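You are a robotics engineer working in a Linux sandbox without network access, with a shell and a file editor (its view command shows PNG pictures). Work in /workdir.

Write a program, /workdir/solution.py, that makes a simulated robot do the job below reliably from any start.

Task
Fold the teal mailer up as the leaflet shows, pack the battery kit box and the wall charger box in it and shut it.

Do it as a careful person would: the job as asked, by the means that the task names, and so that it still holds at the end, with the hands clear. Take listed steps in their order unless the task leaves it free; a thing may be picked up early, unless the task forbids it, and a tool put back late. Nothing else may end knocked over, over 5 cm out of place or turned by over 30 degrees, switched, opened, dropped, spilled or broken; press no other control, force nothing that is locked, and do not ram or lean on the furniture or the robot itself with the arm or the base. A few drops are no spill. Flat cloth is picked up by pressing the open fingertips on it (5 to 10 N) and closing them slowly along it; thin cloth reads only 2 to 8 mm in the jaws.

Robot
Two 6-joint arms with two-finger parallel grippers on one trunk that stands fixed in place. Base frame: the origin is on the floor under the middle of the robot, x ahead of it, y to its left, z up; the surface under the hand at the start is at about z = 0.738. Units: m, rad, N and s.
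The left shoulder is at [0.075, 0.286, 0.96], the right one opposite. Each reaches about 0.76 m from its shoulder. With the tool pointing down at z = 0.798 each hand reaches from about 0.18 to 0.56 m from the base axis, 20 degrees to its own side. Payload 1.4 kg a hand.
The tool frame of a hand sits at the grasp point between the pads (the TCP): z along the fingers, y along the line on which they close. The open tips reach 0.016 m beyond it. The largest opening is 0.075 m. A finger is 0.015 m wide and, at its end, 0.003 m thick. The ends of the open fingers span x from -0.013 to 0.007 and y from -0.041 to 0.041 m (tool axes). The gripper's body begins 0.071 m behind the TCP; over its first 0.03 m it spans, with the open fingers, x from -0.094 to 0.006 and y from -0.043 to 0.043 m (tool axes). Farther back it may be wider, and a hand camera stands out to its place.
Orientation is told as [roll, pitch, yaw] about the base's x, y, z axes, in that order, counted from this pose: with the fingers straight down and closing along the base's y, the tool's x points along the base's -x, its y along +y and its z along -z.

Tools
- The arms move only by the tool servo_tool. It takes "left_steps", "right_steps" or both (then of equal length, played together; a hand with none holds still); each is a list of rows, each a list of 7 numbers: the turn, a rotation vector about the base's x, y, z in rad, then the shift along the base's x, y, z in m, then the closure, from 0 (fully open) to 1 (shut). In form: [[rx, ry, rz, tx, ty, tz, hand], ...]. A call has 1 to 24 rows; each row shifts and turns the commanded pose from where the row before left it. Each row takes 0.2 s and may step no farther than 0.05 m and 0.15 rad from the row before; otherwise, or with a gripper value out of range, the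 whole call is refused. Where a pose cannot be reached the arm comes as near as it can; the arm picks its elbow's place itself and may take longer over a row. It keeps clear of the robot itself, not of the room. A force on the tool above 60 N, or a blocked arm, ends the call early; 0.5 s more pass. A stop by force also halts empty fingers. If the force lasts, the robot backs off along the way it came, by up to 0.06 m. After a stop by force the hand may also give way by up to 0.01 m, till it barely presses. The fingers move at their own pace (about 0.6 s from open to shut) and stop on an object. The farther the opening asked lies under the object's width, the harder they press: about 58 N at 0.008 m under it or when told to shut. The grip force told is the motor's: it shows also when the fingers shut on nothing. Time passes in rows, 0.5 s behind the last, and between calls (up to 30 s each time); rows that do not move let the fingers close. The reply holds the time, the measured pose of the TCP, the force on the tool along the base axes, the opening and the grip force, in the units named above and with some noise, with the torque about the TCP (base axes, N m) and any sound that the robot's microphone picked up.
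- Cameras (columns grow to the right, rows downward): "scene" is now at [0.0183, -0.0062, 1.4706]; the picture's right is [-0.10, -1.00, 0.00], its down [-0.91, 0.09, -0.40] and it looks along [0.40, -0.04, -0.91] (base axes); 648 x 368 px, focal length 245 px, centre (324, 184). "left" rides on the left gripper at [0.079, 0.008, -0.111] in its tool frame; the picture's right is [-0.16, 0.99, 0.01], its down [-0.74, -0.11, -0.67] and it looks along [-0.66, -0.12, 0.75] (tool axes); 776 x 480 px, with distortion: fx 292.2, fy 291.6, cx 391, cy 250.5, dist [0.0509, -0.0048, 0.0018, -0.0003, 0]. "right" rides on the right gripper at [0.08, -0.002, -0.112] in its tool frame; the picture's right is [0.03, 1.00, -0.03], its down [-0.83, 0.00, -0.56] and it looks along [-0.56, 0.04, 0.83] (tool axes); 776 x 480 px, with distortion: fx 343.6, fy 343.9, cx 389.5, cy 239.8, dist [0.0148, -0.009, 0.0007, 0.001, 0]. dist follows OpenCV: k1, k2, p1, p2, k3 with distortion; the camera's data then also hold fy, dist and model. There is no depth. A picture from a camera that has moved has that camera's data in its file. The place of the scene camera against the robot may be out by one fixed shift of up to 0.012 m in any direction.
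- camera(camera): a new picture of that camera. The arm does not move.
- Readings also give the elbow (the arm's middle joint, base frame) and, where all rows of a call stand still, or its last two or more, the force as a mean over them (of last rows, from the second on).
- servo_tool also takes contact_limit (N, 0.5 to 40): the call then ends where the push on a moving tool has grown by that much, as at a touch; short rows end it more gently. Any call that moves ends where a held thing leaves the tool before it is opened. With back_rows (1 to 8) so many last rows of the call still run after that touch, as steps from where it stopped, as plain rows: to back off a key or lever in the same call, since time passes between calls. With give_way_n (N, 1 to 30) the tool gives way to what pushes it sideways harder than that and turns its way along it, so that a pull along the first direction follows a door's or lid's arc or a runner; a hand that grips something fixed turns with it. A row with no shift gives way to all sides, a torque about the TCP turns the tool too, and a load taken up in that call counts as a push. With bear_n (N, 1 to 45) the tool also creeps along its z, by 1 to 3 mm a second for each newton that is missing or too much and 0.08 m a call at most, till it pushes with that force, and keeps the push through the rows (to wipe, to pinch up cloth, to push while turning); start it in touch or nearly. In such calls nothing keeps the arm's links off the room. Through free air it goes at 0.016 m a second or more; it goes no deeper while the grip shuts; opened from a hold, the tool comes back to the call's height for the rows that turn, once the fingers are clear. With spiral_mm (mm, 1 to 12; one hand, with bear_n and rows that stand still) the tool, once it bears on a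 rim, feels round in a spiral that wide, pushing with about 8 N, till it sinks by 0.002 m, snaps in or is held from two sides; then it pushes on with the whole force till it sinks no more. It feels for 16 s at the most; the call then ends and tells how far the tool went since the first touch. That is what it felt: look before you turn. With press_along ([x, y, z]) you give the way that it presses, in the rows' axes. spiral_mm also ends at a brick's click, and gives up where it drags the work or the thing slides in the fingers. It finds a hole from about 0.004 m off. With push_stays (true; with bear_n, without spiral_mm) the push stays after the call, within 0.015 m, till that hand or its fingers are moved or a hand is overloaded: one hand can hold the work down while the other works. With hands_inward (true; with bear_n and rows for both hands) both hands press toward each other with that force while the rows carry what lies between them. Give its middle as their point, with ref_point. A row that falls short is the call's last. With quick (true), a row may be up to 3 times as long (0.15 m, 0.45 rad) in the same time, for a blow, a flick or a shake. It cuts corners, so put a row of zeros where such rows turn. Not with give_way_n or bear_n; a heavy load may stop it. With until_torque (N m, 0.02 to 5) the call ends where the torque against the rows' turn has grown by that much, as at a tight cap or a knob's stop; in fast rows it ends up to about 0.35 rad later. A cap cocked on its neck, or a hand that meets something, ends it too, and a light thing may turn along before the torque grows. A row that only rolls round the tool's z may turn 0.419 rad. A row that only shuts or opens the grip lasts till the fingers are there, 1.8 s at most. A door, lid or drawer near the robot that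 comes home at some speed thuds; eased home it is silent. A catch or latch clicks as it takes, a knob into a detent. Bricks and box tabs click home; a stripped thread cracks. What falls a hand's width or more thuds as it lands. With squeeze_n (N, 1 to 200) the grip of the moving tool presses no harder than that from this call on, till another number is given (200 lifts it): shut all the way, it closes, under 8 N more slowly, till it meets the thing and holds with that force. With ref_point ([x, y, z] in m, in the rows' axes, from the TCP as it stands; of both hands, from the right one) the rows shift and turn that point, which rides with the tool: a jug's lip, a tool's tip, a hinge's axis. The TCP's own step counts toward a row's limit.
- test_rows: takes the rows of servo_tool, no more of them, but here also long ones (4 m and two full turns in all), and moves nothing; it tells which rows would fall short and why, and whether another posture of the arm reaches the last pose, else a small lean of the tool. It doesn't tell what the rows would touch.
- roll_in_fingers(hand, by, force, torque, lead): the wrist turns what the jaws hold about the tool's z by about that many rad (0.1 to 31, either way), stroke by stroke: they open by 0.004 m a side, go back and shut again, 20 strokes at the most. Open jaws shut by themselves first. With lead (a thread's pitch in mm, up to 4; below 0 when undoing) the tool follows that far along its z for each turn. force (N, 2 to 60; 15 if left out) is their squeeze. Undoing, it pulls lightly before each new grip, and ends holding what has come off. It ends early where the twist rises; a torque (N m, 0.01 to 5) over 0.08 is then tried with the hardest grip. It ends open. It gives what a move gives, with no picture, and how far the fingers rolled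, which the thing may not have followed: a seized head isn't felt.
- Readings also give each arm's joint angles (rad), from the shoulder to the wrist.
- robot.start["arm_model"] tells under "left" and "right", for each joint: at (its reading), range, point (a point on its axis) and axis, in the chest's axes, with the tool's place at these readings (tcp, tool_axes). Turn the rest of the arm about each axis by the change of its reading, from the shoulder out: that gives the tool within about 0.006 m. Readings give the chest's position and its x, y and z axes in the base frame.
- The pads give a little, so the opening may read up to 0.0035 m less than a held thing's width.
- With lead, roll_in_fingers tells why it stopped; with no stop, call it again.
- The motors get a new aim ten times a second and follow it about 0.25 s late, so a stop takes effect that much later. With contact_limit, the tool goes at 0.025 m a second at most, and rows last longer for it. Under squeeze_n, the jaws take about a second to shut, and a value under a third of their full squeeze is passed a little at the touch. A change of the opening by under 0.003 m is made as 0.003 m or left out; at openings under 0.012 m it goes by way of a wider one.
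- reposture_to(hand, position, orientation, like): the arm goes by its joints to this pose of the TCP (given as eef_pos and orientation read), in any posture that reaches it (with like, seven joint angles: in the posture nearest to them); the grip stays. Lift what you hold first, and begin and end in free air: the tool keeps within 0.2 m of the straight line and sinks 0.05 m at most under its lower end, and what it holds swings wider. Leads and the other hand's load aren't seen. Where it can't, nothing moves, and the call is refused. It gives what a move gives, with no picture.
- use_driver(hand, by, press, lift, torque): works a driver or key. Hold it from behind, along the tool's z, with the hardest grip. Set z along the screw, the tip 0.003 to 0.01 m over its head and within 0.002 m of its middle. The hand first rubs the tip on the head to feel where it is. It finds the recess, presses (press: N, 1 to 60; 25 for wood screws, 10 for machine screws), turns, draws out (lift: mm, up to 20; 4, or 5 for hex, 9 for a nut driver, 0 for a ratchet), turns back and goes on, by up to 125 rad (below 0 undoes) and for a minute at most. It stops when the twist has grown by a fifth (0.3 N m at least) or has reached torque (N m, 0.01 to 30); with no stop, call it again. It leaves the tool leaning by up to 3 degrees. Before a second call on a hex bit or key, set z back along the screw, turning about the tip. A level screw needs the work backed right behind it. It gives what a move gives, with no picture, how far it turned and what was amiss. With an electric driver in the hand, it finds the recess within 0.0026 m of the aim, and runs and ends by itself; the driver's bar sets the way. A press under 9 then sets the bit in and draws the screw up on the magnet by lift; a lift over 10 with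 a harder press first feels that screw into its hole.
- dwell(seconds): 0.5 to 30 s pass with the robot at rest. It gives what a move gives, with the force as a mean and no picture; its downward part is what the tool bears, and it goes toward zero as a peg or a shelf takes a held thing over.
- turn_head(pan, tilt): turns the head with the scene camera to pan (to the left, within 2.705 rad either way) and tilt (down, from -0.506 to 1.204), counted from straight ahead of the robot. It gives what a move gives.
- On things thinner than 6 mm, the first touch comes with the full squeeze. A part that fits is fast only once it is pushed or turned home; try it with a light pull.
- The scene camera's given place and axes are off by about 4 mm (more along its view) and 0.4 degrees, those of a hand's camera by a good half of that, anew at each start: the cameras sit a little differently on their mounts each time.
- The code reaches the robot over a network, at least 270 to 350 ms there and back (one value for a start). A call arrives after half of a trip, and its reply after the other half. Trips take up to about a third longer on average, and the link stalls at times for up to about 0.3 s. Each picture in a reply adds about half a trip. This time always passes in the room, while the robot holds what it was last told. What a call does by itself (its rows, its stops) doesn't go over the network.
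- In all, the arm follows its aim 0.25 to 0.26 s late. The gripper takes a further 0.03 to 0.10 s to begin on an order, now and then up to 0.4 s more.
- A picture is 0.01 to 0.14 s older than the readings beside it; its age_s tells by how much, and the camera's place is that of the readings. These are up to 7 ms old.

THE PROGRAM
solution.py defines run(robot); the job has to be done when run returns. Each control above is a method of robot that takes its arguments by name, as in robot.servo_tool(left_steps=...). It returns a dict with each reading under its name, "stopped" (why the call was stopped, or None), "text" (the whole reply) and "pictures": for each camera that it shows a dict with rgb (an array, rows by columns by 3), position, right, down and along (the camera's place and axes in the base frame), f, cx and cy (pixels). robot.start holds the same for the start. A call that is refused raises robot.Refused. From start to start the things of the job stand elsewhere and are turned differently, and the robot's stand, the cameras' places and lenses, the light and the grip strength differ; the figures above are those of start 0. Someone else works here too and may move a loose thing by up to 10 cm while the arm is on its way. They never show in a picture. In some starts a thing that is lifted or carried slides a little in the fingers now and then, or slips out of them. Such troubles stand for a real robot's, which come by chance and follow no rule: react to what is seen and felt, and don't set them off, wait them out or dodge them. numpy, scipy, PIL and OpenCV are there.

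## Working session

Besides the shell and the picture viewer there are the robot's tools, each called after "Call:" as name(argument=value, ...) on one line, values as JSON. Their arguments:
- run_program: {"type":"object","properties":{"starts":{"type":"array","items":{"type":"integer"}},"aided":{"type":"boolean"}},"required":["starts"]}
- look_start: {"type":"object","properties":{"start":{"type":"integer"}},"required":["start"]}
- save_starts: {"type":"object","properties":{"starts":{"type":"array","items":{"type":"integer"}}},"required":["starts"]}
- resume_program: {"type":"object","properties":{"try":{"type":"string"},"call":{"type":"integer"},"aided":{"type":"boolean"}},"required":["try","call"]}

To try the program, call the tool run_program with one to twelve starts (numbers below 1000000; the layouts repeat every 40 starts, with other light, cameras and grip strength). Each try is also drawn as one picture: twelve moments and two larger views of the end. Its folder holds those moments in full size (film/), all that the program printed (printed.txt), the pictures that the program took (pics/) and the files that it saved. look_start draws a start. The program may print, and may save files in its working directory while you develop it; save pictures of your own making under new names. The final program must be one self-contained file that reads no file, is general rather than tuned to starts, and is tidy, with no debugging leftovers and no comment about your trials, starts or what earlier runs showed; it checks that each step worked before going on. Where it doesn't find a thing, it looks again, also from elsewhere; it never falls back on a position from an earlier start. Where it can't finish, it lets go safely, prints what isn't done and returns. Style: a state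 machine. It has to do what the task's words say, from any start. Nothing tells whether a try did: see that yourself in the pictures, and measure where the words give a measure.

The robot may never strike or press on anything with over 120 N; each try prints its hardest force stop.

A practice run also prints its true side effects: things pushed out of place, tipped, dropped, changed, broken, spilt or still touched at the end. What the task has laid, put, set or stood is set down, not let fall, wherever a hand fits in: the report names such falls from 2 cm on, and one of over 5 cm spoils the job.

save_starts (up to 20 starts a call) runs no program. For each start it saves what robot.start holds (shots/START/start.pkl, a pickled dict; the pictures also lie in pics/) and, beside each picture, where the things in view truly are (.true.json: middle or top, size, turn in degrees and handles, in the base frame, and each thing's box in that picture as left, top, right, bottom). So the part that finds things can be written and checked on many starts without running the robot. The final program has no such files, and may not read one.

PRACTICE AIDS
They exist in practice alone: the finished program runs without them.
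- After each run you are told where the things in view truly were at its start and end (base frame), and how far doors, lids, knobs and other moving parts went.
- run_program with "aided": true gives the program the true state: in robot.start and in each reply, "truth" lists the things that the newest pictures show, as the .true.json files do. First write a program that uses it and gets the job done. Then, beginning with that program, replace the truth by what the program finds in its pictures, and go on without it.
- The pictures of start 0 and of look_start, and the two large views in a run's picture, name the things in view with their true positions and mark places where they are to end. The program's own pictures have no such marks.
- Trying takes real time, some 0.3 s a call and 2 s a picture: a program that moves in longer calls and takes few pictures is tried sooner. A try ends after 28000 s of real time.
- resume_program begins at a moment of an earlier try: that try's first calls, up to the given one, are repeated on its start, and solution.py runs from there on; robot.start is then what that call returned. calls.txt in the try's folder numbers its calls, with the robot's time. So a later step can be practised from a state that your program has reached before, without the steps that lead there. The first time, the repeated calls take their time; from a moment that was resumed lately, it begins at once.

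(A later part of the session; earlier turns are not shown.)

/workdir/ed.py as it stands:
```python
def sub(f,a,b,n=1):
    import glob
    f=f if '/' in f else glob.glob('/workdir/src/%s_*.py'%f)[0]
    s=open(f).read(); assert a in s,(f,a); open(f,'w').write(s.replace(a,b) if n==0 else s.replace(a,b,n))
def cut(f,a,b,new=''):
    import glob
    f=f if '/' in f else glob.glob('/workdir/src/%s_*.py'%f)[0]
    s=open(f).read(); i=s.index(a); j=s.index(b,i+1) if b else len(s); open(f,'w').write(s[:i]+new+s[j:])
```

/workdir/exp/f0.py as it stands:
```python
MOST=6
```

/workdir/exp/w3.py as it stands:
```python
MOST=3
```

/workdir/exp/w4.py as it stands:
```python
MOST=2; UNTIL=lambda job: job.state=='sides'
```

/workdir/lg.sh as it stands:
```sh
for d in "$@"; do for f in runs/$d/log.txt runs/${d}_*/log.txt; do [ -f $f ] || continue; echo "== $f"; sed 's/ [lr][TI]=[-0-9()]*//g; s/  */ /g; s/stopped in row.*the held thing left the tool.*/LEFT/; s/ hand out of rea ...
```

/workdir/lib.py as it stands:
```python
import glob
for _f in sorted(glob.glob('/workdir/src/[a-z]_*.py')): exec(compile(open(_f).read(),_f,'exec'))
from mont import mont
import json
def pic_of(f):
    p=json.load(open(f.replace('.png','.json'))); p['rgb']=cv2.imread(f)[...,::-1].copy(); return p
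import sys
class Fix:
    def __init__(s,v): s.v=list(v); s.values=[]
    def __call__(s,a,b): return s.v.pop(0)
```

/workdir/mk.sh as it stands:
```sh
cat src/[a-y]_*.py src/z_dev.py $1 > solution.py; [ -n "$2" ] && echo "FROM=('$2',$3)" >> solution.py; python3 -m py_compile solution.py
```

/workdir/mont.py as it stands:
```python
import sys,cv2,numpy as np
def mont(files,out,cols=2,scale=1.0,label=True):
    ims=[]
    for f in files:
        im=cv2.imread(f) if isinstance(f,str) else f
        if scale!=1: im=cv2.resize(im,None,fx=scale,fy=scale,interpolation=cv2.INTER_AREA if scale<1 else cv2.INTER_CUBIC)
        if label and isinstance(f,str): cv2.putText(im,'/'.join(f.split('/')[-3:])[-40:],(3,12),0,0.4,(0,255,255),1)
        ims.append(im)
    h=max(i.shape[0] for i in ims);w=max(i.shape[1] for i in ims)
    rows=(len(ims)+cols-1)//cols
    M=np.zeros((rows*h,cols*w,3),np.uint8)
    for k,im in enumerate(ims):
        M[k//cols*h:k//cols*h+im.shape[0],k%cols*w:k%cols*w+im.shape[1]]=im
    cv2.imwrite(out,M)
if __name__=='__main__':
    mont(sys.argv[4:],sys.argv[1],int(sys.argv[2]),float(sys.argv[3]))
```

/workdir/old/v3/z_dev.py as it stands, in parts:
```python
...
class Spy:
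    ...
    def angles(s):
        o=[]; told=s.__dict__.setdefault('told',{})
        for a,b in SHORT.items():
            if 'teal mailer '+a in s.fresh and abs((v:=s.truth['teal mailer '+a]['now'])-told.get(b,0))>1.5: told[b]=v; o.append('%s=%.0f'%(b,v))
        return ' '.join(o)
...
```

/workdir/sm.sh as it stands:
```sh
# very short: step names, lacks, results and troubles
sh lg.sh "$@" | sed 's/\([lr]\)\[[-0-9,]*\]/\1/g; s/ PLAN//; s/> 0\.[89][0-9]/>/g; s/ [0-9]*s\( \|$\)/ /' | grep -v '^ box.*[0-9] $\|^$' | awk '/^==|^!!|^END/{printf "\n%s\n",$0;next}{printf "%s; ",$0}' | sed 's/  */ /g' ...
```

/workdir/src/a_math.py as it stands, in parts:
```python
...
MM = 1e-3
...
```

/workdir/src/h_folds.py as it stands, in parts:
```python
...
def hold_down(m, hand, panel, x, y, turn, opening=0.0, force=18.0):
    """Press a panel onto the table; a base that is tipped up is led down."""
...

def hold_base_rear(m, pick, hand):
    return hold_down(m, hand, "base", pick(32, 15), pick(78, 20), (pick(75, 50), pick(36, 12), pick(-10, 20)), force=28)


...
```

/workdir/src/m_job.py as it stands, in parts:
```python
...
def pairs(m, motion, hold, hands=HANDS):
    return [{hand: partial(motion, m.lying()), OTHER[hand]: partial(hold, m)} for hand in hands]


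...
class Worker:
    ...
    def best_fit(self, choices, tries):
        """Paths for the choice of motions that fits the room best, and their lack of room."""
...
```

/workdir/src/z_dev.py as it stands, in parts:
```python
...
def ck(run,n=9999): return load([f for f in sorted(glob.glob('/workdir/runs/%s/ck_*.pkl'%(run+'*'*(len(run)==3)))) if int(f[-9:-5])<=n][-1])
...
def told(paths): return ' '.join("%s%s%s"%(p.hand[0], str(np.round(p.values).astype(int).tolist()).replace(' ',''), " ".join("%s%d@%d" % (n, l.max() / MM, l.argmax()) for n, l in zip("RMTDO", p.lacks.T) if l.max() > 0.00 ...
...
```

```bash
cd /workdir && grep PLAN runs/111_*/log.txt | grep -E "[RMTDOB]([7-9]|[1-9][0-9]+)@" | sed 's/runs.111_start//; s/.log.txt//; s/\[[-0-9,]*\]//g; s/PLAN//' | cut -c1-90; sh sm.sh 111_start49 | cut -c1-700 | head -3;  sh sm.sh 111_start63 | tail -9| cut -c1-500
```

```text
49:198  crease_front r lR9@2 M3@0 B11@9 16s
49:229  crease_front l rR11@2 M6@1 B6@0 10s
49:471  fold_side rM18@15 O4@1 l B4@19 7s
49:496  fold_side rM24@13 lM6@1 B6@0 5s
49:523  fold_side rM18@15 O33@1 l B4@19 11s
49:547  fold_side rM18@15 O7@1 l B4@19 8s
49:572  fold_side rM18@15 l B5@19 8s
52:474  draw_carton rO10@2  0s
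52:477  draw_carton rO11@2  0s
63:383  crease_front r lR10@2 M13@0 B13@7 16s
63:411  crease_front r lR5@2 M6@1 B10@7 14s
70:480  twist_flap lR14@14 r B3@8 9s
70:537  drag lM10@1  5s
== runs/111_start49/log.txt
63 draw_carton r; 66 draw_carton r; box w 506,-211 111 was 514,-205 112; 96 drag l r > @406,113/4.7; 114 lift_front r l > tilt8.1 B=8; 131 raise_front r l > @429,104/4.5 F=38 B=26; 149 raise_back r l > B=43; 162 crease_back lM3@10 r > B=77 lid=9; 179 crease_back lM3@6 r > B=85 lBE=-4(-10); 198 crease_front r lR9@2 M3@0 B11@9 > @442,111/12.5 F=76 lFE=-17 rBE=-10; 215 drag l > @427,85/-0.0 lBE=-11; 229 crease_front l rR11@2 M6@1 B6@0 > F=86 rFE=-16; 244 crease_back_ear l r > B=70 lBE=86; 260 twist_front_ear l r > lFE=84; 278 crease_back_ear r l > @453,92/6.9 rBE=63 rW=62; 293 drag l > @431,88/0.0; 308 crease_back_ear r l > rBE=88; 322 twist_front_ear r l > @428,88/-1.1 rFE=85; 340 lift_side l 
!! sides: an arm finds no free way > >
== runs/111_start63/log.txt
65 draw_carton l; 68 draw_carton l; 71 draw_carton l; 
!! clear: the mailer has been moved > @321,348/1.0 >
154 drag l r > @366,150/12.9; 210 lift_front r l > tilt8.5 B=9; 229 drag l r > @403,87/11.3 tilt5.8; 245 drag l r > @381,96/14.1 tilt5.7; 263 raise_front r l > @391,96/16.2 F=39 B=27; 282 drag r; 
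!! place: the fingers have caught something > @383,86/-0.3 tilt20.6 F=44 > tilt20.7
308 hold_base l > @378,86/-0.3; 317 drag l > @419,44/-4.3; 336 raise_back r l > B=42; 348 crease_back r l > B=74 lid=7 lBE=-9 rBE=-3(-9); 364 crease_back r l > B=87 rBE=-5(-13); 383 crease_front r lR10@2 M13@0 B13@7 ; [388] right OOR the arm would meet the other arm; sho; [390] left OOR the arm would meet the other arm; shor; [390] right OOR the arm would meet the other arm; sho; [391] left OOR the arm would meet the other arm; shor; [397] left OOR the arm would meet the robot's body; ; [397] st
!! walls: stopped in row 4 (left hand): the force on the tool passed its limit at 73 N (the readings are from after the stop) > > rBE=-13
411 crease_front r lR5@2 M6@1 B10@7 > F=86 lFE=-18 rFE=-5(-14); 428 crease_back_ear l r > B=72 lFE=-18(-56) lBE=81 rFE=-11; 444 twist_front_ear l r > lFE=183(-56); 462 crease_back_ear r l > lFE=183(-56) rBE=85; 477 twist_front_ear r l > lFE=183(-56) rFE=85; 495 lift_side l r > lFE=183(-56); 511 lift_side r l > lFE=183(-56); 528 stand_back r l > B=88 lFE=183(-56); 540 fold_side l r; [556] LEFT; [558] heard: click, click > 0.79 lFE=183(-67) lBE=80(90) lO=90; 571 lean_lid r l > 0.76 lid=-2 lFE=90(-
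END done 806 real 2083 cpu 255
```

```bash
cd /workdir && sh mk.sh exp/w3.py; cat > tmp/p1.py <<'E'
from lib import *
def hold_outer(m, pick, hand):
    return hold_down(m, hand, hand+" outer", pick(25, 25), pick(130, 20), (pick(75, 60), pick(36, 12), pick(-5, 25)), force=28)
def hold_rear20(m, pick, hand):
    return hold_down(m, hand, "base", pick(32, 15), pick(85, 18), (pick(75, 50), pick(36, 12), pick(-10, 20)), force=22)
for r,n in (('111_start49',198),('111_start49',229),('111_start63',383),('111_start40',260)):
    job=ck(r,n); m=job.mailer; print(r,n,{k:round(v) for k,v in m.angles.items() if abs(v)>4})
    for hold in (hold_side,hold_outer,hold_rear20):
        p,l=job.best_fit(pairs(m,crease_front,hold),1); print('  ',hold.__name__,'%.0f'%(l/MM),told(p))
E
python3 - < tmp/p1.py
```

```text
111_start49 198 {'front': 38, 'back': 85, 'lid': 11, 'right back ear': -6}
   hold_side -3 l[-35,90,20,-23,-20] r[0,200,85,35]
   hold_outer 1 r[-33,94,28,-23,-21] l[22,133,93,36,-12]
   hold_rear20 24 r[-33,108,14,-18,-28] l[32,89,64,43,-11]R9@2 M6@0
111_start49 229 {'front': 75, 'back': 84, 'lid': 8, 'left front ear': -17, 'left back ear': -11, 'right back ear': -11}
   hold_side -6 l[-35,90,20,-23,-20] r[0,200,85,35]
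   hold_outer 1 r[-34,92,24,-22,-21] l[17,133,82,40,-4]
   hold_rear20 4 r[-29,100,32,-22,-31] l[34,99,73,33,-14]M3@1
111_start63 383 {'front': 42, 'back': 87, 'lid': 8, 'left back ear': -11, 'right back ear': -5}
   hold_side -1 r[-35,90,20,-23,-20] l[0,200,85,35]
   hold_outer 0 r[-34,91,24,-23,-21] l[21,133,89,40,-10]
   hold_rear20 10 l[-35,100,34,-15,-20]M4@1 r[19,98,99,32,-18]R5@2
111_start40 260 {'front': 44, 'back': 83, 'left back ear': -15, 'right back ear': -13}
   hold_side -3 l[-35,90,20,-23,-20] r[0,200,85,35]
   hold_outer -1 r[-34,93,23,-22,-22] l[16,133,95,39,-1]
   hold_rear20 2 r[-33,110,22,-14,-28] l[38,90,70,43,-7]
```

```bash
cd /workdir && cat > tmp/e.py <<'E'
from ed import *
sub('h','''def hold_base_rear(m, pick, hand):
    return hold_down(m, hand, "base", pick(32, 15), pick(78, 20), (pick(75, 50), pick(36, 12), pick(-10, 20)), force=28)''','''def hold_outer(m, pick, hand):
    return hold_down(m, hand, hand + " outer", pick(20, 25), pick(124, 9), (pick(85, 50), pick(36, 12), pick(-5, 25)), force=28)''')
sub('m','hold_base_rear','hold_outer')
E
grep -q "def hold_base_rear" src/h_folds.py && python3 - < tmp/e.py; grep -n "hold_outer" src/*.py; echo "MOST=2; UNTIL=lambda job: job.state=='ears'" > exp/w4.py; sh mk.sh exp/w4.py 111_start49 198
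```

```text
src/h_folds.py:90:def hold_outer(m, pick, hand):
src/m_job.py:535:        for wall, motion, hold in (("back", crease_back, hold_side), ("front", crease_front, hold_outer)):
```

Call:
resume_program(try="111_start49", call=198, aided=true)

```text
start 49: the program ran to its end; ended at 551 s after 19 calls; force stops 0; side effects: none; picture: runs/134_start49/film.png
truly, at the start (base frame, m): teal mailer middle [0.447, 0.158, 0.743], turned -133.0 degrees; battery kit box middle [0.364, -0.176, 0.751], turned -142.0 degrees; teal mailer inside top [0.45, 0.156, 0.745], turned -133.0 degrees; wall charger box middle [0.612, -0.173, 0.755], turned 112.0 degrees; teal mailer front wall middle [0.374, 0.227, 0.743], turned to 0.0 degrees (shut 90.0, open 0.0); teal mailer right front ear middle [0.282, 0.129, 0.743], turned to -0.0 degrees (shut 90.0, open 0.0); teal mailer right outer wall middle [0.349, 0.054, 0.743], turned to 0.0 degrees (shut 90.0, open 0.0); teal mailer right wall top middle [0.323, 0.027, 0.743], turned to 0.0 degrees (shut 90.0, open 0.0); teal mailer right inner wall middle [0.297, 0.0, 0.743], turned to 0.0 degrees (shut 90.0, open 0.0); teal mailer back wall middle [0.521, 0.089, 0.743], turned to -0.0 degrees (shut 90.0, open 0.0); teal mailer left front ear middle [0.467, 0.325, 0.743], turned to -0.0 degrees (shut 90.0, open 0.0); teal mailer right back ear middle [0.427, -0.008, 0.743], turned to 0.0 degrees (shut 90.0, open 0.0); lens ring middle [0.426, -0.456, 0.756], turned -125.0 degrees; teal mailer left outer wall middle [0.545, 0.262, 0.743], turned to 0.0 degrees (shut 90.0, open 0.0); lens ring middle [0.452, -0.418, 0.756], turned -125.0 degrees; loudspeaker middle [0.464, -0.488, 0.758], turned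 -125.0 degrees
truly, at the end (base frame, m): teal mailer middle [0.432, 0.106, 0.743], turned -84.0 degrees; battery kit box middle [0.321, -0.318, 0.751], turned 120.0 degrees; teal mailer inside top [0.436, 0.106, 0.745], turned -84.0 degrees; wall charger box middle [0.324, -0.44, 0.755], turned -90.0 degrees; teal mailer left lid wing middle [0.482, 0.235, 0.878], turned to 1.5 degrees (shut 90.0, open 0.0); teal mailer tuck flap middle [0.486, 0.111, 0.972], turned to -0.0 degrees (shut 90.0, open 0.0); teal mailer right lid wing middle [0.507, -0.01, 0.878], turned to 1.3 degrees (shut 90.0, open 0.0); teal mailer lid middle [0.495, 0.112, 0.877], turned to 8.8 degrees (shut 90.0, open 0.0); teal mailer left back ear middle [0.492, 0.247, 0.776], turned to -10.2 degrees (shut 90.0, open 0.0); teal mailer right front ear middle [0.373, -0.035, 0.776], turned to -6.3 degrees (shut 90.0, open 0.0); teal mailer left front ear middle [0.346, 0.233, 0.776], turned to -6.3 degrees (shut 90.0, open 0.0); teal mailer right back ear middle [0.519, -0.021, 0.776], turned to -10.2 degrees (shut 90.0, open 0.0); teal mailer left outer wall middle [0.418, 0.248, 0.743], turned to -0.0 degrees (shut 90.0, open 0.0); teal mailer left wall top middle [0.414, 0.286, 0.743], turned to 0.2 degrees (shut 90.0, open 0.0); teal mailer right outer wall middle [0.446, -0.036, 0.743], turned to 0.0 degrees (shut 90.0, open 0.0); teal mailer right wall top middle [0.45, -0.074, 0.743], turned to -0.2 degrees (shut 90.0, open 0.0)
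truly, parts that move: teal mailer front wall turns from 90 (shut) to 0 (open) degrees: 0 at the start, 0 to 145.7 on the way, 83.8 at the end; teal mailer right front ear turns from 90 (shut) to 0 (open) degrees: -0 at the start, -19.7 to -0 on the way, -6.3 at the end; teal mailer right outer wall turns from 90 (shut) to 0 (open) degrees: 0 at the start, -0.1 to 1.8 on the way, 0 at the end; teal mailer right wall top turns from 90 (shut) to 0 (open) degrees: 0 at the start, -0.3 to 0.6 on the way, -0.2 at the end; teal mailer right inner wall turns from 90 (shut) to 0 (open) degrees: 0 at the start, 0 to 0.5 on the way, 0.3 at the end; teal mailer back wall turns from 90 (shut) to 0 (open) degrees: -0 at the start, -0 to 148.2 on the way, 87 at the end; teal mailer left front ear turns from 90 (shut) to 0 (open) degrees: -0 at the start, -19.7 to -0 on the way, -6.3 at the end; teal mailer right back ear turns from 90 (shut) to 0 (open) degrees: 0 at the start, -26.6 to 0.6 on the way, -10.2 at the end
```

```bash
cd /workdir && sh lg.sh 134; sed -n '/def best_angle/,/^def /p' src/f_track.py
```

```text
== runs/134_start49/log.txt

resumed /workdir/runs/111_start49/ck_0198_.pkl
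198 PLAN crease_front r[-33,96,28,-23,-22] l[12,125,90,40,-5]M3@0 > 0.83 F=84 lFE=-5 rFE=-4
END ears 217 real 74 cpu 16
    def best_angle(self, crease):
        """The angle of one crease at which what hangs on it matches the pictures best."""
        def score(angle):
            total = 0
            for outline in self.outlines(self.mailer.bent({crease: angle}), crease):
                reach = 1.5 + 2.5 * DEG * np.abs(outline.by_mailer[:, 5 + NAMES.index(crease)])
                total += (outline.match(reach)[1] - 0.5).sum()
            return total - 0.03 * abs(angle - self.mailer.angles[crease])

        return max(range(-75 if crease.endswith(("ear", "wing")) else 0, 135, 5), key=score)


def search_mailer(view, guess, most=180):
```

```bash
cd /workdir && sh mk.sh exp/f0.py
```

```text
(no output)
```

Call:
run_program(starts=[43,46,47,53,59,60,66,79], aided=true)

```text
start 43: the program ran to its end; ended at 1486 s after 606 calls; force stops 1, the hardest at 66 N; side effects: none; picture: runs/135_start43/film.png
truly, at the start (base frame, m): teal mailer middle [0.421, 0.124, 0.732], turned -131.0 degrees; battery kit box middle [0.324, -0.155, 0.739], turned -22.0 degrees; teal mailer inside top [0.424, 0.122, 0.734], turned -131.0 degrees; wall charger box middle [0.501, -0.213, 0.743], turned -34.0 degrees; lens ring middle [0.348, -0.483, 0.746], turned -102.0 degrees; camera module middle [0.361, -0.423, 0.748], turned -102.0 degrees; lens ring middle [0.338, -0.53, 0.746], turned -102.0 degrees; camera module middle [0.371, -0.376, 0.748], turned -102.0 degrees; sim reader middle [0.4, -0.492, 0.747], turned -102.0 degrees; loudspeaker middle [0.388, -0.545, 0.747], turned -102.0 degrees; vibration motor middle [0.412, -0.436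, 0.747], turned -102.0 degrees; parts carrier middle [0.416, -0.473, 0.739], turned -102.0 degrees; earpiece middle [0.422, -0.387, 0.747], turned -102.0 degrees; phone battery pack middle [0.47, -0.501, 0.748], turned -102.0 degrees; charging port board middle [0.483, -0.441, 0.747], turned -102.0 degrees; charging coil middle [0.454, -0.575, 0.745], turned -102.0 degrees
truly, at the end (base frame, m): lens ring middle [0.338, -0.53, 0.746], turned -102.0 degrees; lens ring middle [0.348, -0.483, 0.746], turned -102.0 degrees; camera module middle [0.361, -0.423, 0.748], turned -102.0 degrees; loudspeaker middle [0.388, -0.545, 0.747], turned -102.0 degrees; sim reader middle [0.4, -0.492, 0.747], turned -102.0 degrees; vibration motor middle [0.412, -0.436, 0.747], turned -102.0 degrees; camera module middle [0.371, -0.376, 0.748], turned -102.0 degrees; parts carrier middle [0.416, -0.473, 0.739], turned -102.0 degrees; earpiece middle [0.422, -0.387, 0.747], turned -102.0 degrees; phone battery pack middle [0.47, -0.501, 0.748], turned -102.0 degrees; charging coil middle [0.454, -0.575, 0.745], turned -102.0 degrees; charging port board middle [0.483, -0.441, 0.747], turned -102.0 degrees; yellow cloth middle [0.495, 0.595, 0.75], its own corners [[0.58, 0.596, 0.737], [0.522, 0.54, 0.733], [0.407, 0.586, 0.732], [0.465, 0.714, 0.734]], 29% lying open; logic board middle [0.493, -0.392, 0.747], turned -102.0 degrees; teal mailer left wall top middle [0.393, 0.181, 0.801], turned to 90.3 degrees (shut 90.0, open 0.0); teal mailer left outer wall middle [0.393, 0.185, 0.767], turned to 89.6 degrees (shut 90.0, open 0.0)
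truly, parts that move: teal mailer front wall turns from 90 (shut) to 0 (open) degrees: 0 at the start, -0.1 to 146.9 on the way, 89.2 at the end; teal mailer left front ear turns from 90 (shut) to 0 (open) degrees: -0 at the start, -22.3 to 157.4 on the way, 89.6 at the end; teal mailer left outer wall turns from 90 (shut) to 0 (open) degrees: 0 at the start, -1.7 to 90.6 on the way, 89.6 at the end; teal mailer back wall turns from 90 (shut) to 0 (open) degrees: -0 at the start, -0 to 147.2 on the way, 91.1 at the end; teal mailer right front ear turns from 90 (shut) to 0 (open) degrees: -0 at the start, -23.1 to 157.5 on the way, 89.6 at the end; teal mailer left wall top turns from 90 (shut) to 0 (open) degrees: 0 at the start, -0.4 to 92.9 on the way, 90.3 at the end; teal mailer right outer wall turns from 90 (shut) to 0 (open) degrees: 0 at the start, -0.9 to 90.4 on the way, 89.6 at the end; teal mailer left inner wall turns from 90 (shut) to 0 (open) degrees: 0 at the start, 0 to 124 on the way, 90.1 at the end

start 46: the program ran to its end; ended at 1608 s after 643 calls; force stops 1, the hardest at 61 N; side effects: none; picture: runs/135_start46/film.png
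truly, at the start (base frame, m): teal mailer middle [0.4, 0.192, 0.741], turned -95.0 degrees; battery kit box middle [0.56, -0.074, 0.749], turned 154.0 degrees; teal mailer inside top [0.404, 0.192, 0.743], turned -95.0 degrees; wall charger box middle [0.361, -0.144, 0.753], turned -142.0 degrees; lens ring middle [0.413, -0.432, 0.755], turned -120.0 degrees; loudspeaker middle [0.452, -0.46, 0.757], turned -120.0 degrees; lens ring middle [0.436, -0.393, 0.755], turned -120.0 degrees; sim reader middle [0.479, -0.415, 0.757], turned -120.0 degrees; charging coil middle [0.501, -0.506, 0.755], turned -120.0 degrees; camera module middle [0.465, -0.343, 0.757], turned -120.0 degrees; parts carrier middle [0.499, -0.403, 0.748], turned -120.0 degrees; phone battery pack middle [0.537, -0.443, 0.758], turned -120.0 degrees; vibration motor middle [0.506, -0.369, 0.757], turned -120.0 degrees; teal mailer front wall middle [0.299, 0.201, 0.741], turned to 0.0 degrees (shut 90.0, open 0.0); camera module middle [0.489, -0.303, 0.757], turned -120.0 degrees; teal mailer right front ear middle [0.289, 0.066, 0.741], turned to -0.0 degrees (shut 90.0, open 0.0)
truly, at the end (base frame, m): lens ring middle [0.413, -0.432, 0.755], turned -120.0 degrees; loudspeaker middle [0.452, -0.46, 0.757], turned -120.0 degrees; lens ring middle [0.436, -0.393, 0.755], turned -120.0 degrees; sim reader middle [0.479, -0.415, 0.757], turned -120.0 degrees; charging coil middle [0.501, -0.506, 0.755], turned -120.0 degrees; yellow cloth middle [0.454, 0.657, 0.758], its own corners [[0.538, 0.667, 0.746], [0.486, 0.607, 0.742], [0.368, 0.638, 0.74], [0.418, 0.77, 0.742]], 29% lying open; camera module middle [0.465, -0.343, 0.757], turned -120.0 degrees; parts carrier middle [0.499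, -0.403, 0.748], turned -120.0 degrees; vibration motor middle [0.506, -0.369, 0.757], turned -120.0 degrees; phone battery pack middle [0.537, -0.443, 0.758], turned -120.0 degrees; camera module middle [0.489, -0.303, 0.757], turned -120.0 degrees; teal mailer left wall top middle [0.412, 0.18, 0.81], turned to 89.4 degrees (shut 90.0, open 0.0); earpiece middle [0.53, -0.328, 0.757], turned -120.0 degrees; charging port board middle [0.567, -0.393, 0.757], turned -120.0 degrees; teal mailer left outer wall middle [0.412, 0.183, 0.776], turned to 89.6 degrees (shut 90.0, open 0.0); teal mailer left inner wall middle [0.411, 0.177, 0.776], turned to 91.0 degrees (shut 90.0, open 0.0)
truly, parts that move: teal mailer front wall turns from 90 (shut) to 0 (open) degrees: 0 at the start, 0 to 145.8 on the way, 89.3 at the end; teal mailer right front ear turns from 90 (shut) to 0 (open) degrees: -0 at the start, -18.9 to 157.7 on the way, 89.6 at the end; teal mailer left front ear turns from 90 (shut) to 0 (open) degrees: -0 at the start, -18.9 to 157.8 on the way, 89.6 at the end; teal mailer left inner wall turns from 90 (shut) to 0 (open) degrees: 0 at the start, 0 to 121.2 on the way, 91 at the end; teal mailer left wall top turns from 90 (shut) to 0 (open) degrees: 0 at the start, -0.4 to 94.7 on the way, 89.4 at the end; teal mailer left outer wall turns from 90 (shut) to 0 (open) degrees: 0 at the start, -2.5 to 92.6 on the way, 89.6 at the end; teal mailer back wall turns from 90 (shut) to 0 (open) degrees: -0 at the start, -0 to 145.5 on the way, 91.1 at the end; teal mailer left back ear turns from 90 (shut) to 0 (open) degrees: 0 at the start, -18.9 to 152.2 on the way, 89.6 at the end

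start 47: the program ran to its end; ended at 1406 s after 605 calls; force stops 0; side effects: none; picture: runs/135_start47/film.png
truly, at the start (base frame, m): teal mailer middle [0.438, 0.148, 0.75], turned -71.0 degrees; battery kit box middle [0.616, -0.101, 0.757], turned 77.0 degrees; teal mailer inside top [0.442, 0.149, 0.751], turned -71.0 degrees; wall charger box middle [0.403, -0.141, 0.761], turned -179.0 degrees; teal mailer left front ear middle [0.3, 0.243, 0.75], turned to -0.0 degrees (shut 90.0, open 0.0); teal mailer front wall middle [0.343, 0.115, 0.75], turned to 0.0 degrees (shut 90.0, open 0.0); teal mailer left outer wall middle [0.392, 0.283, 0.75], turned to 0.0 degrees (shut 90.0, open 0.0); teal mailer left wall top middle [0.38, 0.319, 0.75], turned to 0.0 degrees (shut 90.0, open 0.0); teal mailer right front ear middle [0.387, -0.012, 0.75], turned to -0.0 degrees (shut 90.0, open 0.0); teal mailer left inner wall middle [0.368, 0.354, 0.75], turned to 0.0 degrees (shut 90.0, open 0.0); teal mailer left back ear middle [0.489, 0.308, 0.75], turned to 0.0 degrees (shut 90.0, open 0.0); teal mailer back wall middle [0.534, 0.181, 0.75], turned to -0.0 degrees (shut 90.0, open 0.0); teal mailer right inner wall middle [0.509, -0.059, 0.75], turned to 0.0 degrees (shut 90.0, open 0.0); camera module middle [0.485, -0.263, 0.765], turned -91.0 degrees; teal mailer right wall top middle [0.497, -0.023, 0.75], turned to 0.0 degrees (shut 90.0, open 0.0); teal mailer right outer wall middle [0.484, 0.012, 0.75], turned to 0.0 degrees (shut 90.0, open 0.0)
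truly, at the end (base frame, m): teal mailer middle [0.431, 0.141, 0.75], turned -84.0 degrees; battery kit box middle [0.302, -0.235, 0.757], turned -60.0 degrees; teal mailer inside top [0.435, 0.141, 0.751], turned -84.0 degrees; wall charger box middle [0.398, -0.32, 0.761], turned 91.0 degrees; teal mailer left lid wing middle [0.49, 0.271, 0.885], turned to 1.4 degrees (shut 90.0, open 0.0); teal mailer right lid wing middle [0.517, 0.027, 0.885], turned to 1.3 degrees (shut 90.0, open 0.0); teal mailer tuck flap middle [0.51, 0.15, 0.979], turned to -0.0 degrees (shut 90.0, open 0.0); teal mailer right inner wall middle [0.447, -0.009, 0.843], turned to 35.1 degrees (shut 90.0, open 0.0); teal mailer left wall top middle [0.419, 0.245, 0.819], turned to 91.2 degrees (shut 90.0, open 0.0); teal mailer lid middle [0.504, 0.149, 0.884], turned to -1.8 degrees (shut 90.0, open 0.0); teal mailer right wall top middle [0.448, -0.012, 0.806], turned to 12.3 degrees (shut 90.0, open 0.0); teal mailer left outer wall middle [0.419, 0.249, 0.785], turned to 89.6 degrees (shut 90.0, open 0.0); teal mailer left inner wall middle [0.42, 0.242, 0.785], turned to 88.2 degrees (shut 90.0, open 0.0); teal mailer left back ear middle [0.457, 0.25, 0.784], turned to 89.6 degrees (shut 90.0, open 0.0); teal mailer right front ear middle [0.405, 0.03, 0.784], turned to 85.6 degrees (shut 90.0, open 0.0); teal mailer left front ear middle [0.382, 0.241, 0.784], turned to 89.6 degrees (shut 90.0, open 0.0)
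truly, parts that move: teal mailer left front ear turns from 90 (shut) to 0 (open) degrees: -0 at the start, -9.2 to 157.6 on the way, 89.6 at the end; teal mailer front wall turns from 90 (shut) to 0 (open) degrees: 0 at the start, 0 to 141.8 on the way, 88 at the end; teal mailer left outer wall turns from 90 (shut) to 0 (open) degrees: 0 at the start, -4.4 to 92.4 on the way, 89.6 at the end; teal mailer left wall top turns from 90 (shut) to 0 (open) degrees: 0 at the start, -0.4 to 94.9 on the way, 91.2 at the end; teal mailer right front ear turns from 90 (shut) to 0 (open) degrees: -0 at the start, -8.9 to 158.2 on the way, 85.6 at the end; teal mailer left inner wall turns from 90 (shut) to 0 (open) degrees: 0 at the start, 0 to 119.6 on the way, 88.2 at the end; teal mailer left back ear turns from 90 (shut) to 0 (open) degrees: 0 at the start, -9.1 to 152.1 on the way, 89.6 at the end; teal mailer back wall turns from 90 (shut) to 0 (open) degrees: -0 at the start, -0 to 142.1 on the way, 87.9 at the end

start 53: the program ran to its end; ended at 297 s after 158 calls; force stops 0; side effects: none; picture: runs/135_start53/film.png
truly, at the start (base frame, m): teal mailer middle [0.401, 0.168, 0.736], turned -85.0 degrees; battery kit box middle [0.398, -0.147, 0.744], turned 66.0 degrees; teal mailer inside top [0.405, 0.168, 0.737], turned -85.0 degrees; wall charger box middle [0.498, -0.143, 0.747], turned -176.0 degrees; teal mailer front wall middle [0.3, 0.16, 0.736], turned to 0.0 degrees (shut 90.0, open 0.0); teal mailer back wall middle [0.502, 0.176, 0.736], turned to -0.0 degrees (shut 90.0, open 0.0); teal mailer right front ear middle [0.312, 0.025, 0.736], turned to -0.0 degrees (shut 90.0, open 0.0); teal mailer right outer wall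 middle [0.412, 0.025, 0.736], turned to 0.0 degrees (shut 90.0, open 0.0); teal mailer left front ear middle [0.291, 0.295, 0.736], turned to -0.0 degrees (shut 90.0, open 0.0); teal mailer left outer wall middle [0.389, 0.311, 0.736], turned to 0.0 degrees (shut 90.0, open 0.0); teal mailer right wall top middle [0.415, -0.012, 0.736], turned to 0.0 degrees (shut 90.0, open 0.0); teal mailer right back ear middle [0.511, 0.042, 0.736], turned to 0.0 degrees (shut 90.0, open 0.0); teal mailer left wall top middle [0.386, 0.348, 0.736], turned to 0.0 degrees (shut 90.0, open 0.0); lens ring middle [0.548, -0.404, 0.749], turned -109.0 degrees; teal mailer left back ear middle [0.489, 0.311, 0.736], turned to 0.0 degrees (shut 90.0, open 0.0); teal mailer right inner wall middle [0.418, -0.049, 0.736], turned to 0.0 degrees (shut 90.0, open 0.0)
truly, at the end (base frame, m): teal mailer middle [0.401, 0.168, 0.736], turned -85.0 degrees; battery kit box middle [0.398, -0.147, 0.744], turned 66.0 degrees; teal mailer inside top [0.405, 0.168, 0.737], turned -85.0 degrees; wall charger box middle [0.498, -0.143, 0.747], turned -176.0 degrees; teal mailer right inner wall middle [0.418, -0.049, 0.736], turned to 0.0 degrees (shut 90.0, open 0.0); teal mailer left outer wall middle [0.389, 0.311, 0.736], turned to 0.0 degrees (shut 90.0, open 0.0); teal mailer left wall top middle [0.386, 0.348, 0.736], turned to 0.0 degrees (shut 90.0, open 0.0); teal mailer left inner wall middle [0.383, 0.385, 0.736], turned to 0.0 degrees (shut 90.0, open 0.0); camera module middle [0.582, -0.303, 0.751], turned -109.0 degrees; teal mailer left back ear middle [0.489, 0.311, 0.736], turned to 0.0 degrees (shut 90.0, open 0.0); camera module middle [0.598, -0.258, 0.751], turned -109.0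 degrees; teal mailer left front ear middle [0.291, 0.295, 0.736], turned to -0.0 degrees (shut 90.0, open 0.0); teal mailer right wall top middle [0.415, -0.012, 0.736], turned to 0.0 degrees (shut 90.0, open 0.0); teal mailer back wall middle [0.502, 0.176, 0.736], turned to -0.0 degrees (shut 90.0, open 0.0); vibration motor middle [0.628, -0.32, 0.751], turned -109.0 degrees; teal mailer front wall middle [0.3, 0.16, 0.736], turned to 0.0 degrees (shut 90.0, open 0.0)
truly, parts that move: teal mailer front wall turns from 90 (shut) to 0 (open) degrees: 0 at the start, 0 to 0 on the way, 0 at the end; teal mailer back wall turns from 90 (shut) to 0 (open) degrees: -0 at the start, -0 to -0 on the way, -0 at the end; teal mailer right front ear turns from 90 (shut) to 0 (open) degrees: -0 at the start, -0 to -0 on the way, -0 at the end; teal mailer right outer wall turns from 90 (shut) to 0 (open) degrees: 0 at the start, 0 to 0 on the way, 0 at the end; teal mailer left front ear turns from 90 (shut) to 0 (open) degrees: -0 at the start, -0 to -0 on the way, -0 at the end; teal mailer left outer wall turns from 90 (shut) to 0 (open) degrees: 0 at the start, 0 to 0 on the way, 0 at the end; teal mailer right wall top turns from 90 (shut) to 0 (open) degrees: 0 at the start, 0 to 0 on the way, 0 at the end; teal mailer right back ear turns from 90 (shut) to 0 (open) degrees: 0 at the start, 0 to 0 on the way, 0 at the end

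start 59: the program ran to its end; ended at 1735 s after 759 calls; force stops 0; side effects: none; picture: runs/135_start59/film.png
truly, at the start (base frame, m): teal mailer middle [0.287, 0.159, 0.75], turned -110.0 degrees; battery kit box middle [0.519, -0.09, 0.758], turned -6.0 degrees; teal mailer inside top [0.29, 0.158, 0.752], turned -110.0 degrees; wall charger box middle [0.439, -0.169, 0.763], turned 2.0 degrees; lens ring middle [0.363, -0.462, 0.764], turned -115.0 degrees; lens ring middle [0.382, -0.422, 0.764], turned -115.0 degrees; teal mailer left outer wall middle [0.337, 0.293, 0.75], turned to 0.0 degrees (shut 90.0, open 0.0); camera module middle [0.405, -0.372, 0.766], turned -115.0 degrees; loudspeaker middle [0.41, -0.488, 0.765], turned -115.0 degrees; teal mailer left wall top middle [0.35, 0.328, 0.75], turned to 0.0 degrees (shut 90.0, open 0.0); teal mailer left back ear middle [0.427, 0.251, 0.75], turned to 0.0 degrees (shut 90.0, open 0.0); sim reader middle [0.432, -0.443, 0.765], turned -115.0 degrees; teal mailer back wall middle [0.381, 0.124, 0.75], turned to 0.0 degrees (shut 90.0, open 0.0); teal mailer left front ear middle [0.24, 0.32, 0.75], turned to -0.0 degrees (shut 90.0, open 0.0); teal mailer front wall middle [0.192, 0.194, 0.75], turned to 0.0 degrees (shut 90.0, open 0.0); teal mailer left inner wall middle [0.363, 0.363, 0.75], turned to 0.0 degrees (shut 90.0, open 0.0)
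truly, at the end (base frame, m): lens ring middle [0.363, -0.462, 0.764], turned -115.0 degrees; lens ring middle [0.382, -0.422, 0.764], turned -115.0 degrees; yellow cloth middle [0.33, 0.622, 0.767], its own corners [[0.413, 0.639, 0.755], [0.365, 0.575, 0.751], [0.245, 0.597, 0.75], [0.285, 0.733, 0.752]], 29% lying open; loudspeaker middle [0.41, -0.488, 0.765], turned -115.0 degrees; sim reader middle [0.432, -0.443, 0.765], turned -115.0 degrees; camera module middle [0.405, -0.372, 0.766], turned -115.0 degrees; vibration motor middle [0.453, -0.396, 0.766], turned -115.0 degrees; parts carrier middle [0.451, -0.43, 0.757], turned -115.0 degrees; charging coil middle [0.47, -0.532, 0.763], turned -115.0 degrees; camera module middle [0.424, -0.331, 0.766], turned -115.0 degrees; phone battery pack middle [0.5, -0.469, 0.766], turned -115.0 degrees; earpiece middle [0.473, -0.354, 0.766], turned -115.0 degrees; charging port board middle [0.524, -0.417, 0.765], turned -115.0 degrees; logic board middle [0.543, -0.376, 0.765], turned -115.0 degrees; teal mailer left wall top middle [0.413, 0.184, 0.819], turned to 91.3 degrees (shut 90.0, open 0.0); teal mailer left outer wall middle [0.413, 0.187, 0.785], turned to 89.6 degrees (shut 90.0, open 0.0)
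truly, parts that move: teal mailer left outer wall turns from 90 (shut) to 0 (open) degrees: 0 at the start, -3.9 to 90.8 on the way, 89.6 at the end; teal mailer left wall top turns from 90 (shut) to 0 (open) degrees: 0 at the start, -0.4 to 97.3 on the way, 91.3 at the end; teal mailer left back ear turns from 90 (shut) to 0 (open) degrees: 0 at the start, -28.4 to 159.4 on the way, 89.6 at the end; teal mailer back wall turns from 90 (shut) to 0 (open) degrees: 0 at the start, 0 to 149 on the way, 91.1 at the end; teal mailer left front ear turns from 90 (shut) to 0 (open) degrees: -0 at the start, -22.8 to 157.4 on the way, 89.6 at the end; teal mailer front wall turns from 90 (shut) to 0 (open) degrees: 0 at the start, 0 to 146.9 on the way, 89.2 at the end; teal mailer left inner wall turns from 90 (shut) to 0 (open) degrees: 0 at the start, 0 to 110.1 on the way, 89.1 at the end; teal mailer left lid wing turns from 90 (shut) to 0 (open) degrees: 0 at the start, 0 to 106.2 on the way, 88.1 at the end

start 60: the program ran to its end; ended at 1547 s after 639 calls; force stops 0; side effects: none; picture: runs/135_start60/film.png
truly, at the start (base frame, m): teal mailer middle [0.354, 0.308, 0.75], turned -99.0 degrees; battery kit box middle [0.366, -0.037, 0.756], turned 107.0 degrees; teal mailer inside top [0.358, 0.307, 0.751], turned -99.0 degrees; wall charger box middle [0.548, 0.077, 0.761], turned 68.0 degrees; teal mailer left outer wall middle [0.375, 0.449, 0.75], turned to 0.0 degrees (shut 90.0, open 0.0); teal mailer left front ear middle [0.276, 0.456, 0.75], turned to 0.0 degrees (shut 90.0, open 0.0); teal mailer left wall top middle [0.381, 0.487, 0.75], turned to 0.0 degrees (shut 90.0, open 0.0); teal mailer left inner wall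 middle [0.387, 0.524, 0.75], turned to 0.0 degrees (shut 90.0, open 0.0); teal mailer front wall middle [0.255, 0.323, 0.75], turned to 0.0 degrees (shut 90.0, open 0.0); teal mailer left back ear middle [0.473, 0.426, 0.75], turned to 0.0 degrees (shut 90.0, open 0.0); teal mailer right inner wall middle [0.322, 0.092, 0.75], turned to 0.0 degrees (shut 90.0, open 0.0); teal mailer back wall middle [0.454, 0.293, 0.75], turned to -0.0 degrees (shut 90.0, open 0.0); teal mailer right wall top middle [0.327, 0.129, 0.75], turned to 0.0 degrees (shut 90.0, open 0.0); teal mailer right outer wall middle [0.333, 0.166, 0.75], turned to 0.0 degrees (shut 90.0, open 0.0); teal mailer right front ear middle [0.236, 0.189, 0.75], turned to -0.0 degrees (shut 90.0, open 0.0); teal mailer left lid wing middle [0.572, 0.4, 0.75], turned to 0.0 degrees (shut 90.0, open 0.0)
truly, at the end (base frame, m): teal mailer middle [0.409, -0.04, 0.75], turned -94.0 degrees; battery kit box middle [0.463, -0.464, 0.756], turned 0.0 degrees; teal mailer inside top [0.413, -0.04, 0.751], turned -94.0 degrees; wall charger box middle [0.359, -0.501, 0.761], turned -90.0 degrees; teal mailer right lid wing middle [0.472, -0.167, 0.885], turned to 1.3 degrees (shut 90.0, open 0.0); teal mailer left lid wing middle [0.487, 0.079, 0.885], turned to 1.9 degrees (shut 90.0, open 0.0); teal mailer tuck flap middle [0.483, -0.044, 0.979], turned to -0.0 degrees (shut 90.0, open 0.0); teal mailer right inner wall middle [0.4, -0.182, 0.84], turned to 14.2 degrees (shut 90.0, open 0.0); teal mailer left wall top middle [0.416, 0.065, 0.819], turned to 89.1 degrees (shut 90.0, open 0.0); teal mailer lid middle [0.48, -0.044, 0.884], turned to -0.2 degrees (shut 90.0, open 0.0); teal mailer right wall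 top middle [0.399, -0.194, 0.804], turned to 47.5 degrees (shut 90.0, open 0.0); teal mailer left outer wall middle [0.416, 0.069, 0.784], turned to 89.6 degrees (shut 90.0, open 0.0); teal mailer right back ear middle [0.44, -0.149, 0.784], turned to 85.3 degrees (shut 90.0, open 0.0); teal mailer left inner wall middle [0.415, 0.062, 0.785], turned to 90.3 degrees (shut 90.0, open 0.0); teal mailer left front ear middle [0.378, 0.068, 0.784], turned to 89.6 degrees (shut 90.0, open 0.0); teal mailer left back ear middle [0.453, 0.063, 0.784], turned to 89.6 degrees (shut 90.0, open 0.0)
truly, parts that move: teal mailer left outer wall turns from 90 (shut) to 0 (open) degrees: 0 at the start, -2.6 to 91.9 on the way, 89.6 at the end; teal mailer left front ear turns from 90 (shut) to 0 (open) degrees: 0 at the start, -27.7 to 157.8 on the way, 89.6 at the end; teal mailer left wall top turns from 90 (shut) to 0 (open) degrees: 0 at the start, -3.9 to 94.8 on the way, 89.1 at the end; teal mailer left inner wall turns from 90 (shut) to 0 (open) degrees: 0 at the start, -3.4 to 110.4 on the way, 90.3 at the end; teal mailer front wall turns from 90 (shut) to 0 (open) degrees: 0 at the start, 0 to 148.6 on the way, 88.1 at the end; teal mailer left back ear turns from 90 (shut) to 0 (open) degrees: 0 at the start, -29.9 to 159.2 on the way, 89.6 at the end; teal mailer right inner wall turns from 90 (shut) to 0 (open) degrees: 0 at the start, -0.1 to 21.3 on the way, 14.2 at the end; teal mailer back wall turns from 90 (shut) to 0 (open) degrees: -0 at the start, -0 to 149.2 on the way, 88.1 at the end

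start 66: the program ran to its end; ended at 935 s after 424 calls; force stops 0; side effects: none; picture: runs/135_start66/film.png
truly, at the start (base frame, m): teal mailer middle [0.434, 0.151, 0.733], turned -73.0 degrees; battery kit box middle [0.323, -0.101, 0.74], turned 169.0 degrees; teal mailer inside top [0.438, 0.153, 0.734], turned -73.0 degrees; wall charger box middle [0.494, -0.211, 0.744], turned 53.0 degrees; lens ring middle [0.442, -0.464, 0.746], turned -93.0 degrees; lens ring middle [0.44, -0.508, 0.746], turned -93.0 degrees; camera module middle [0.445, -0.408, 0.748], turned -93.0 degrees; camera module middle [0.448, -0.363, 0.748], turned -93.0 degrees; sim reader middle [0.499, -0.465, 0.748], turned -93.0 degrees; teal mailer left inner wall middle [0.369, 0.359, 0.733], turned to 0.0 degrees (shut 90.0, open 0.0); loudspeaker middle [0.496, -0.515, 0.747], turned -93.0 degrees; vibration motor middle [0.501, -0.413, 0.748], turned -93.0 degrees; earpiece middle [0.504, -0.366, 0.748], turned -93.0 degrees; teal mailer left wall top middle [0.38, 0.324, 0.733], turned to 0.0 degrees (shut 90.0, open 0.0); parts carrier middle [0.513, -0.445, 0.739], turned -93.0 degrees; teal mailer left front ear middle [0.299, 0.25, 0.733], turned to -0.0 degrees (shut 90.0, open 0.0)
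truly, at the end (base frame, m): teal mailer middle [0.424, 0.076, 0.733], turned -88.0 degrees; battery kit box middle [0.345, -0.361, 0.74], turned 180.0 degrees; teal mailer inside top [0.428, 0.077, 0.734], turned -88.0 degrees; wall charger box middle [0.32, -0.464, 0.744], turned -90.0 degrees; lens ring middle [0.44, -0.508, 0.746], turned -93.0 degrees; lens ring middle [0.442, -0.464, 0.746], turned -93.0 degrees; camera module middle [0.445, -0.408, 0.748], turned -93.0 degrees; loudspeaker middle [0.496, -0.515, 0.747], turned -93.0 degrees; camera module middle [0.448, -0.363, 0.748], turned -93.0 degrees; yellow cloth middle [0.486, 0.586, 0.749], its own corners [[0.57, 0.596, 0.737], [0.517, 0.536, 0.734], [0.4, 0.568, 0.732], [0.452, 0.7, 0.734]], 29% lying open; sim reader middle [0.499, -0.465, 0.748], turned -93.0 degrees; vibration motor middle [0.501, -0.413, 0.748], turned -93.0 degrees; teal mailer left inner wall middle [0.415, 0.294, 0.733], turned to 0.3 degrees (shut 90.0, open 0.0); parts carrier middle [0.513, -0.445, 0.739], turned -93.0 degrees; earpiece middle [0.504, -0.366, 0.748], turned -93.0 degrees; teal mailer left front ear middle [0.335, 0.208, 0.761], turned to -0.6 degrees (shut 90.0, open 0.0)
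truly, parts that move: teal mailer left inner wall turns from 90 (shut) to 0 (open) degrees: 0 at the start, 0 to 0.5 on the way, 0.3 at the end; teal mailer left wall top turns from 90 (shut) to 0 (open) degrees: 0 at the start, -0.3 to 1 on the way, 0.5 at the end; teal mailer left front ear turns from 90 (shut) to 0 (open) degrees: -0 at the start, -0.7 to -0 on the way, -0.6 at the end; teal mailer left outer wall turns from 90 (shut) to 0 (open) degrees: 0 at the start, -0.8 to 3.1 on the way, 0 at the end; teal mailer front wall turns from 90 (shut) to 0 (open) degrees: 0 at the start, 0 to 99.3 on the way, 58.6 at the end; teal mailer left back ear turns from 90 (shut) to 0 (open) degrees: 0 at the start, -28.3 to 0.2 on the way, -11.7 at the end; teal mailer back wall turns from 90 (shut) to 0 (open) degrees: -0 at the start, -0 to 148.5 on the way, 84.2 at the end; teal mailer right outer wall turns from 90 (shut) to 0 (open) degrees: 0 at the start, -1.2 to 1.6 on the way, 0 at the end

start 79: the program ran to its end; ended at 1549 s after 646 calls; force stops 0; side effects: none; picture: runs/135_start79/film.png
truly, at the start (base frame, m): teal mailer middle [0.301, 0.168, 0.75], turned -88.0 degrees; battery kit box middle [0.573, -0.055, 0.757], turned -155.0 degrees; teal mailer inside top [0.305, 0.168, 0.751], turned -88.0 degrees; wall charger box middle [0.412, -0.136, 0.76], turned 76.0 degrees; teal mailer left outer wall middle [0.296, 0.311, 0.75], turned to 0.0 degrees (shut 90.0, open 0.0); teal mailer left back ear middle [0.396, 0.306, 0.75], turned to 0.0 degrees (shut 90.0, open 0.0); teal mailer back wall middle [0.402, 0.172, 0.75], turned to -0.0 degrees (shut 90.0, open 0.0); teal mailer left wall top middle [0.295, 0.349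, 0.75], turned to 0.0 degrees (shut 90.0, open 0.0); teal mailer left inner wall middle [0.294, 0.386, 0.75], turned to 0.0 degrees (shut 90.0, open 0.0); teal mailer left front ear middle [0.197, 0.3, 0.75], turned to -0.0 degrees (shut 90.0, open 0.0); teal mailer left lid wing middle [0.498, 0.298, 0.75], turned to 0.0 degrees (shut 90.0, open 0.0); teal mailer front wall middle [0.2, 0.165, 0.75], turned to 0.0 degrees (shut 90.0, open 0.0); lens ring middle [0.479, -0.415, 0.763], turned -84.0 degrees; teal mailer lid middle [0.501, 0.175, 0.75], turned to -0.0 degrees (shut 90.0, open 0.0); lens ring middle [0.473, -0.366, 0.763], turned -84.0 degrees; teal mailer right back ear middle [0.405, 0.037, 0.75], turned to 0.0 degrees (shut 90.0, open 0.0)
truly, at the end (base frame, m): yellow cloth middle [0.286, 0.686, 0.767], its own corners [[0.367, 0.712, 0.755], [0.326, 0.643, 0.751], [0.205, 0.651, 0.749], [0.23, 0.791, 0.751]], 29% lying open; lens ring middle [0.479, -0.415, 0.763], turned -84.0 degrees; lens ring middle [0.473, -0.366, 0.763], turned -84.0 degrees; camera module middle [0.466, -0.304, 0.765], turned -84.0 degrees; loudspeaker middle [0.534, -0.413, 0.765], turned -84.0 degrees; sim reader middle [0.528, -0.358, 0.764], turned -84.0 degrees; camera module middle [0.461, -0.255, 0.765], turned -84.0 degrees; vibration motor middle [0.521, -0.3, 0.764], turned -84.0 degrees; parts carrier middle [0.538, -0.334, 0.756], turned -84.0 degrees; teal mailer left wall top middle [0.46, 0.184, 0.819], turned to 91.0 degrees (shut 90.0, open 0.0); phone frame middle [0.454, -0.78, 0.761], turned -77.0 degrees; earpiece middle [0.515, -0.249, 0.764], turned -84.0 degrees; charging coil middle [0.61, -0.42, 0.762], turned -84.0 degrees; teal mailer left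 outer wall middle [0.46, 0.187, 0.785], turned to 89.6 degrees (shut 90.0, open 0.0); teal mailer left lid wing middle [0.46, 0.176, 0.791], turned to 88.1 degrees (shut 90.0, open 0.0); phone battery pack middle [0.601, -0.343, 0.765], turned -84.0 degrees
truly, parts that move: teal mailer left outer wall turns from 90 (shut) to 0 (open) degrees: 0 at the start, -6.2 to 92.2 on the way, 89.6 at the end; teal mailer left back ear turns from 90 (shut) to 0 (open) degrees: 0 at the start, -26.6 to 154.4 on the way, 89.6 at the end; teal mailer back wall turns from 90 (shut) to 0 (open) degrees: -0 at the start, -0 to 147.9 on the way, 91.1 at the end; teal mailer left wall top turns from 90 (shut) to 0 (open) degrees: 0 at the start, -0.4 to 94.9 on the way, 91 at the end; teal mailer left inner wall turns from 90 (shut) to 0 (open) degrees: 0 at the start, 0 to 112.5 on the way, 89.3 at the end; teal mailer left front ear turns from 90 (shut) to 0 (open) degrees: -0 at the start, -24 to 157.4 on the way, 89.6 at the end; teal mailer left lid wing turns from 90 (shut) to 0 (open) degrees: 0 at the start, 0 to 107.1 on the way, 88.1 at the end; teal mailer front wall turns from 90 (shut) to 0 (open) degrees: 0 at the start, 0 to 147.1 on the way, 89.2 at the end
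```

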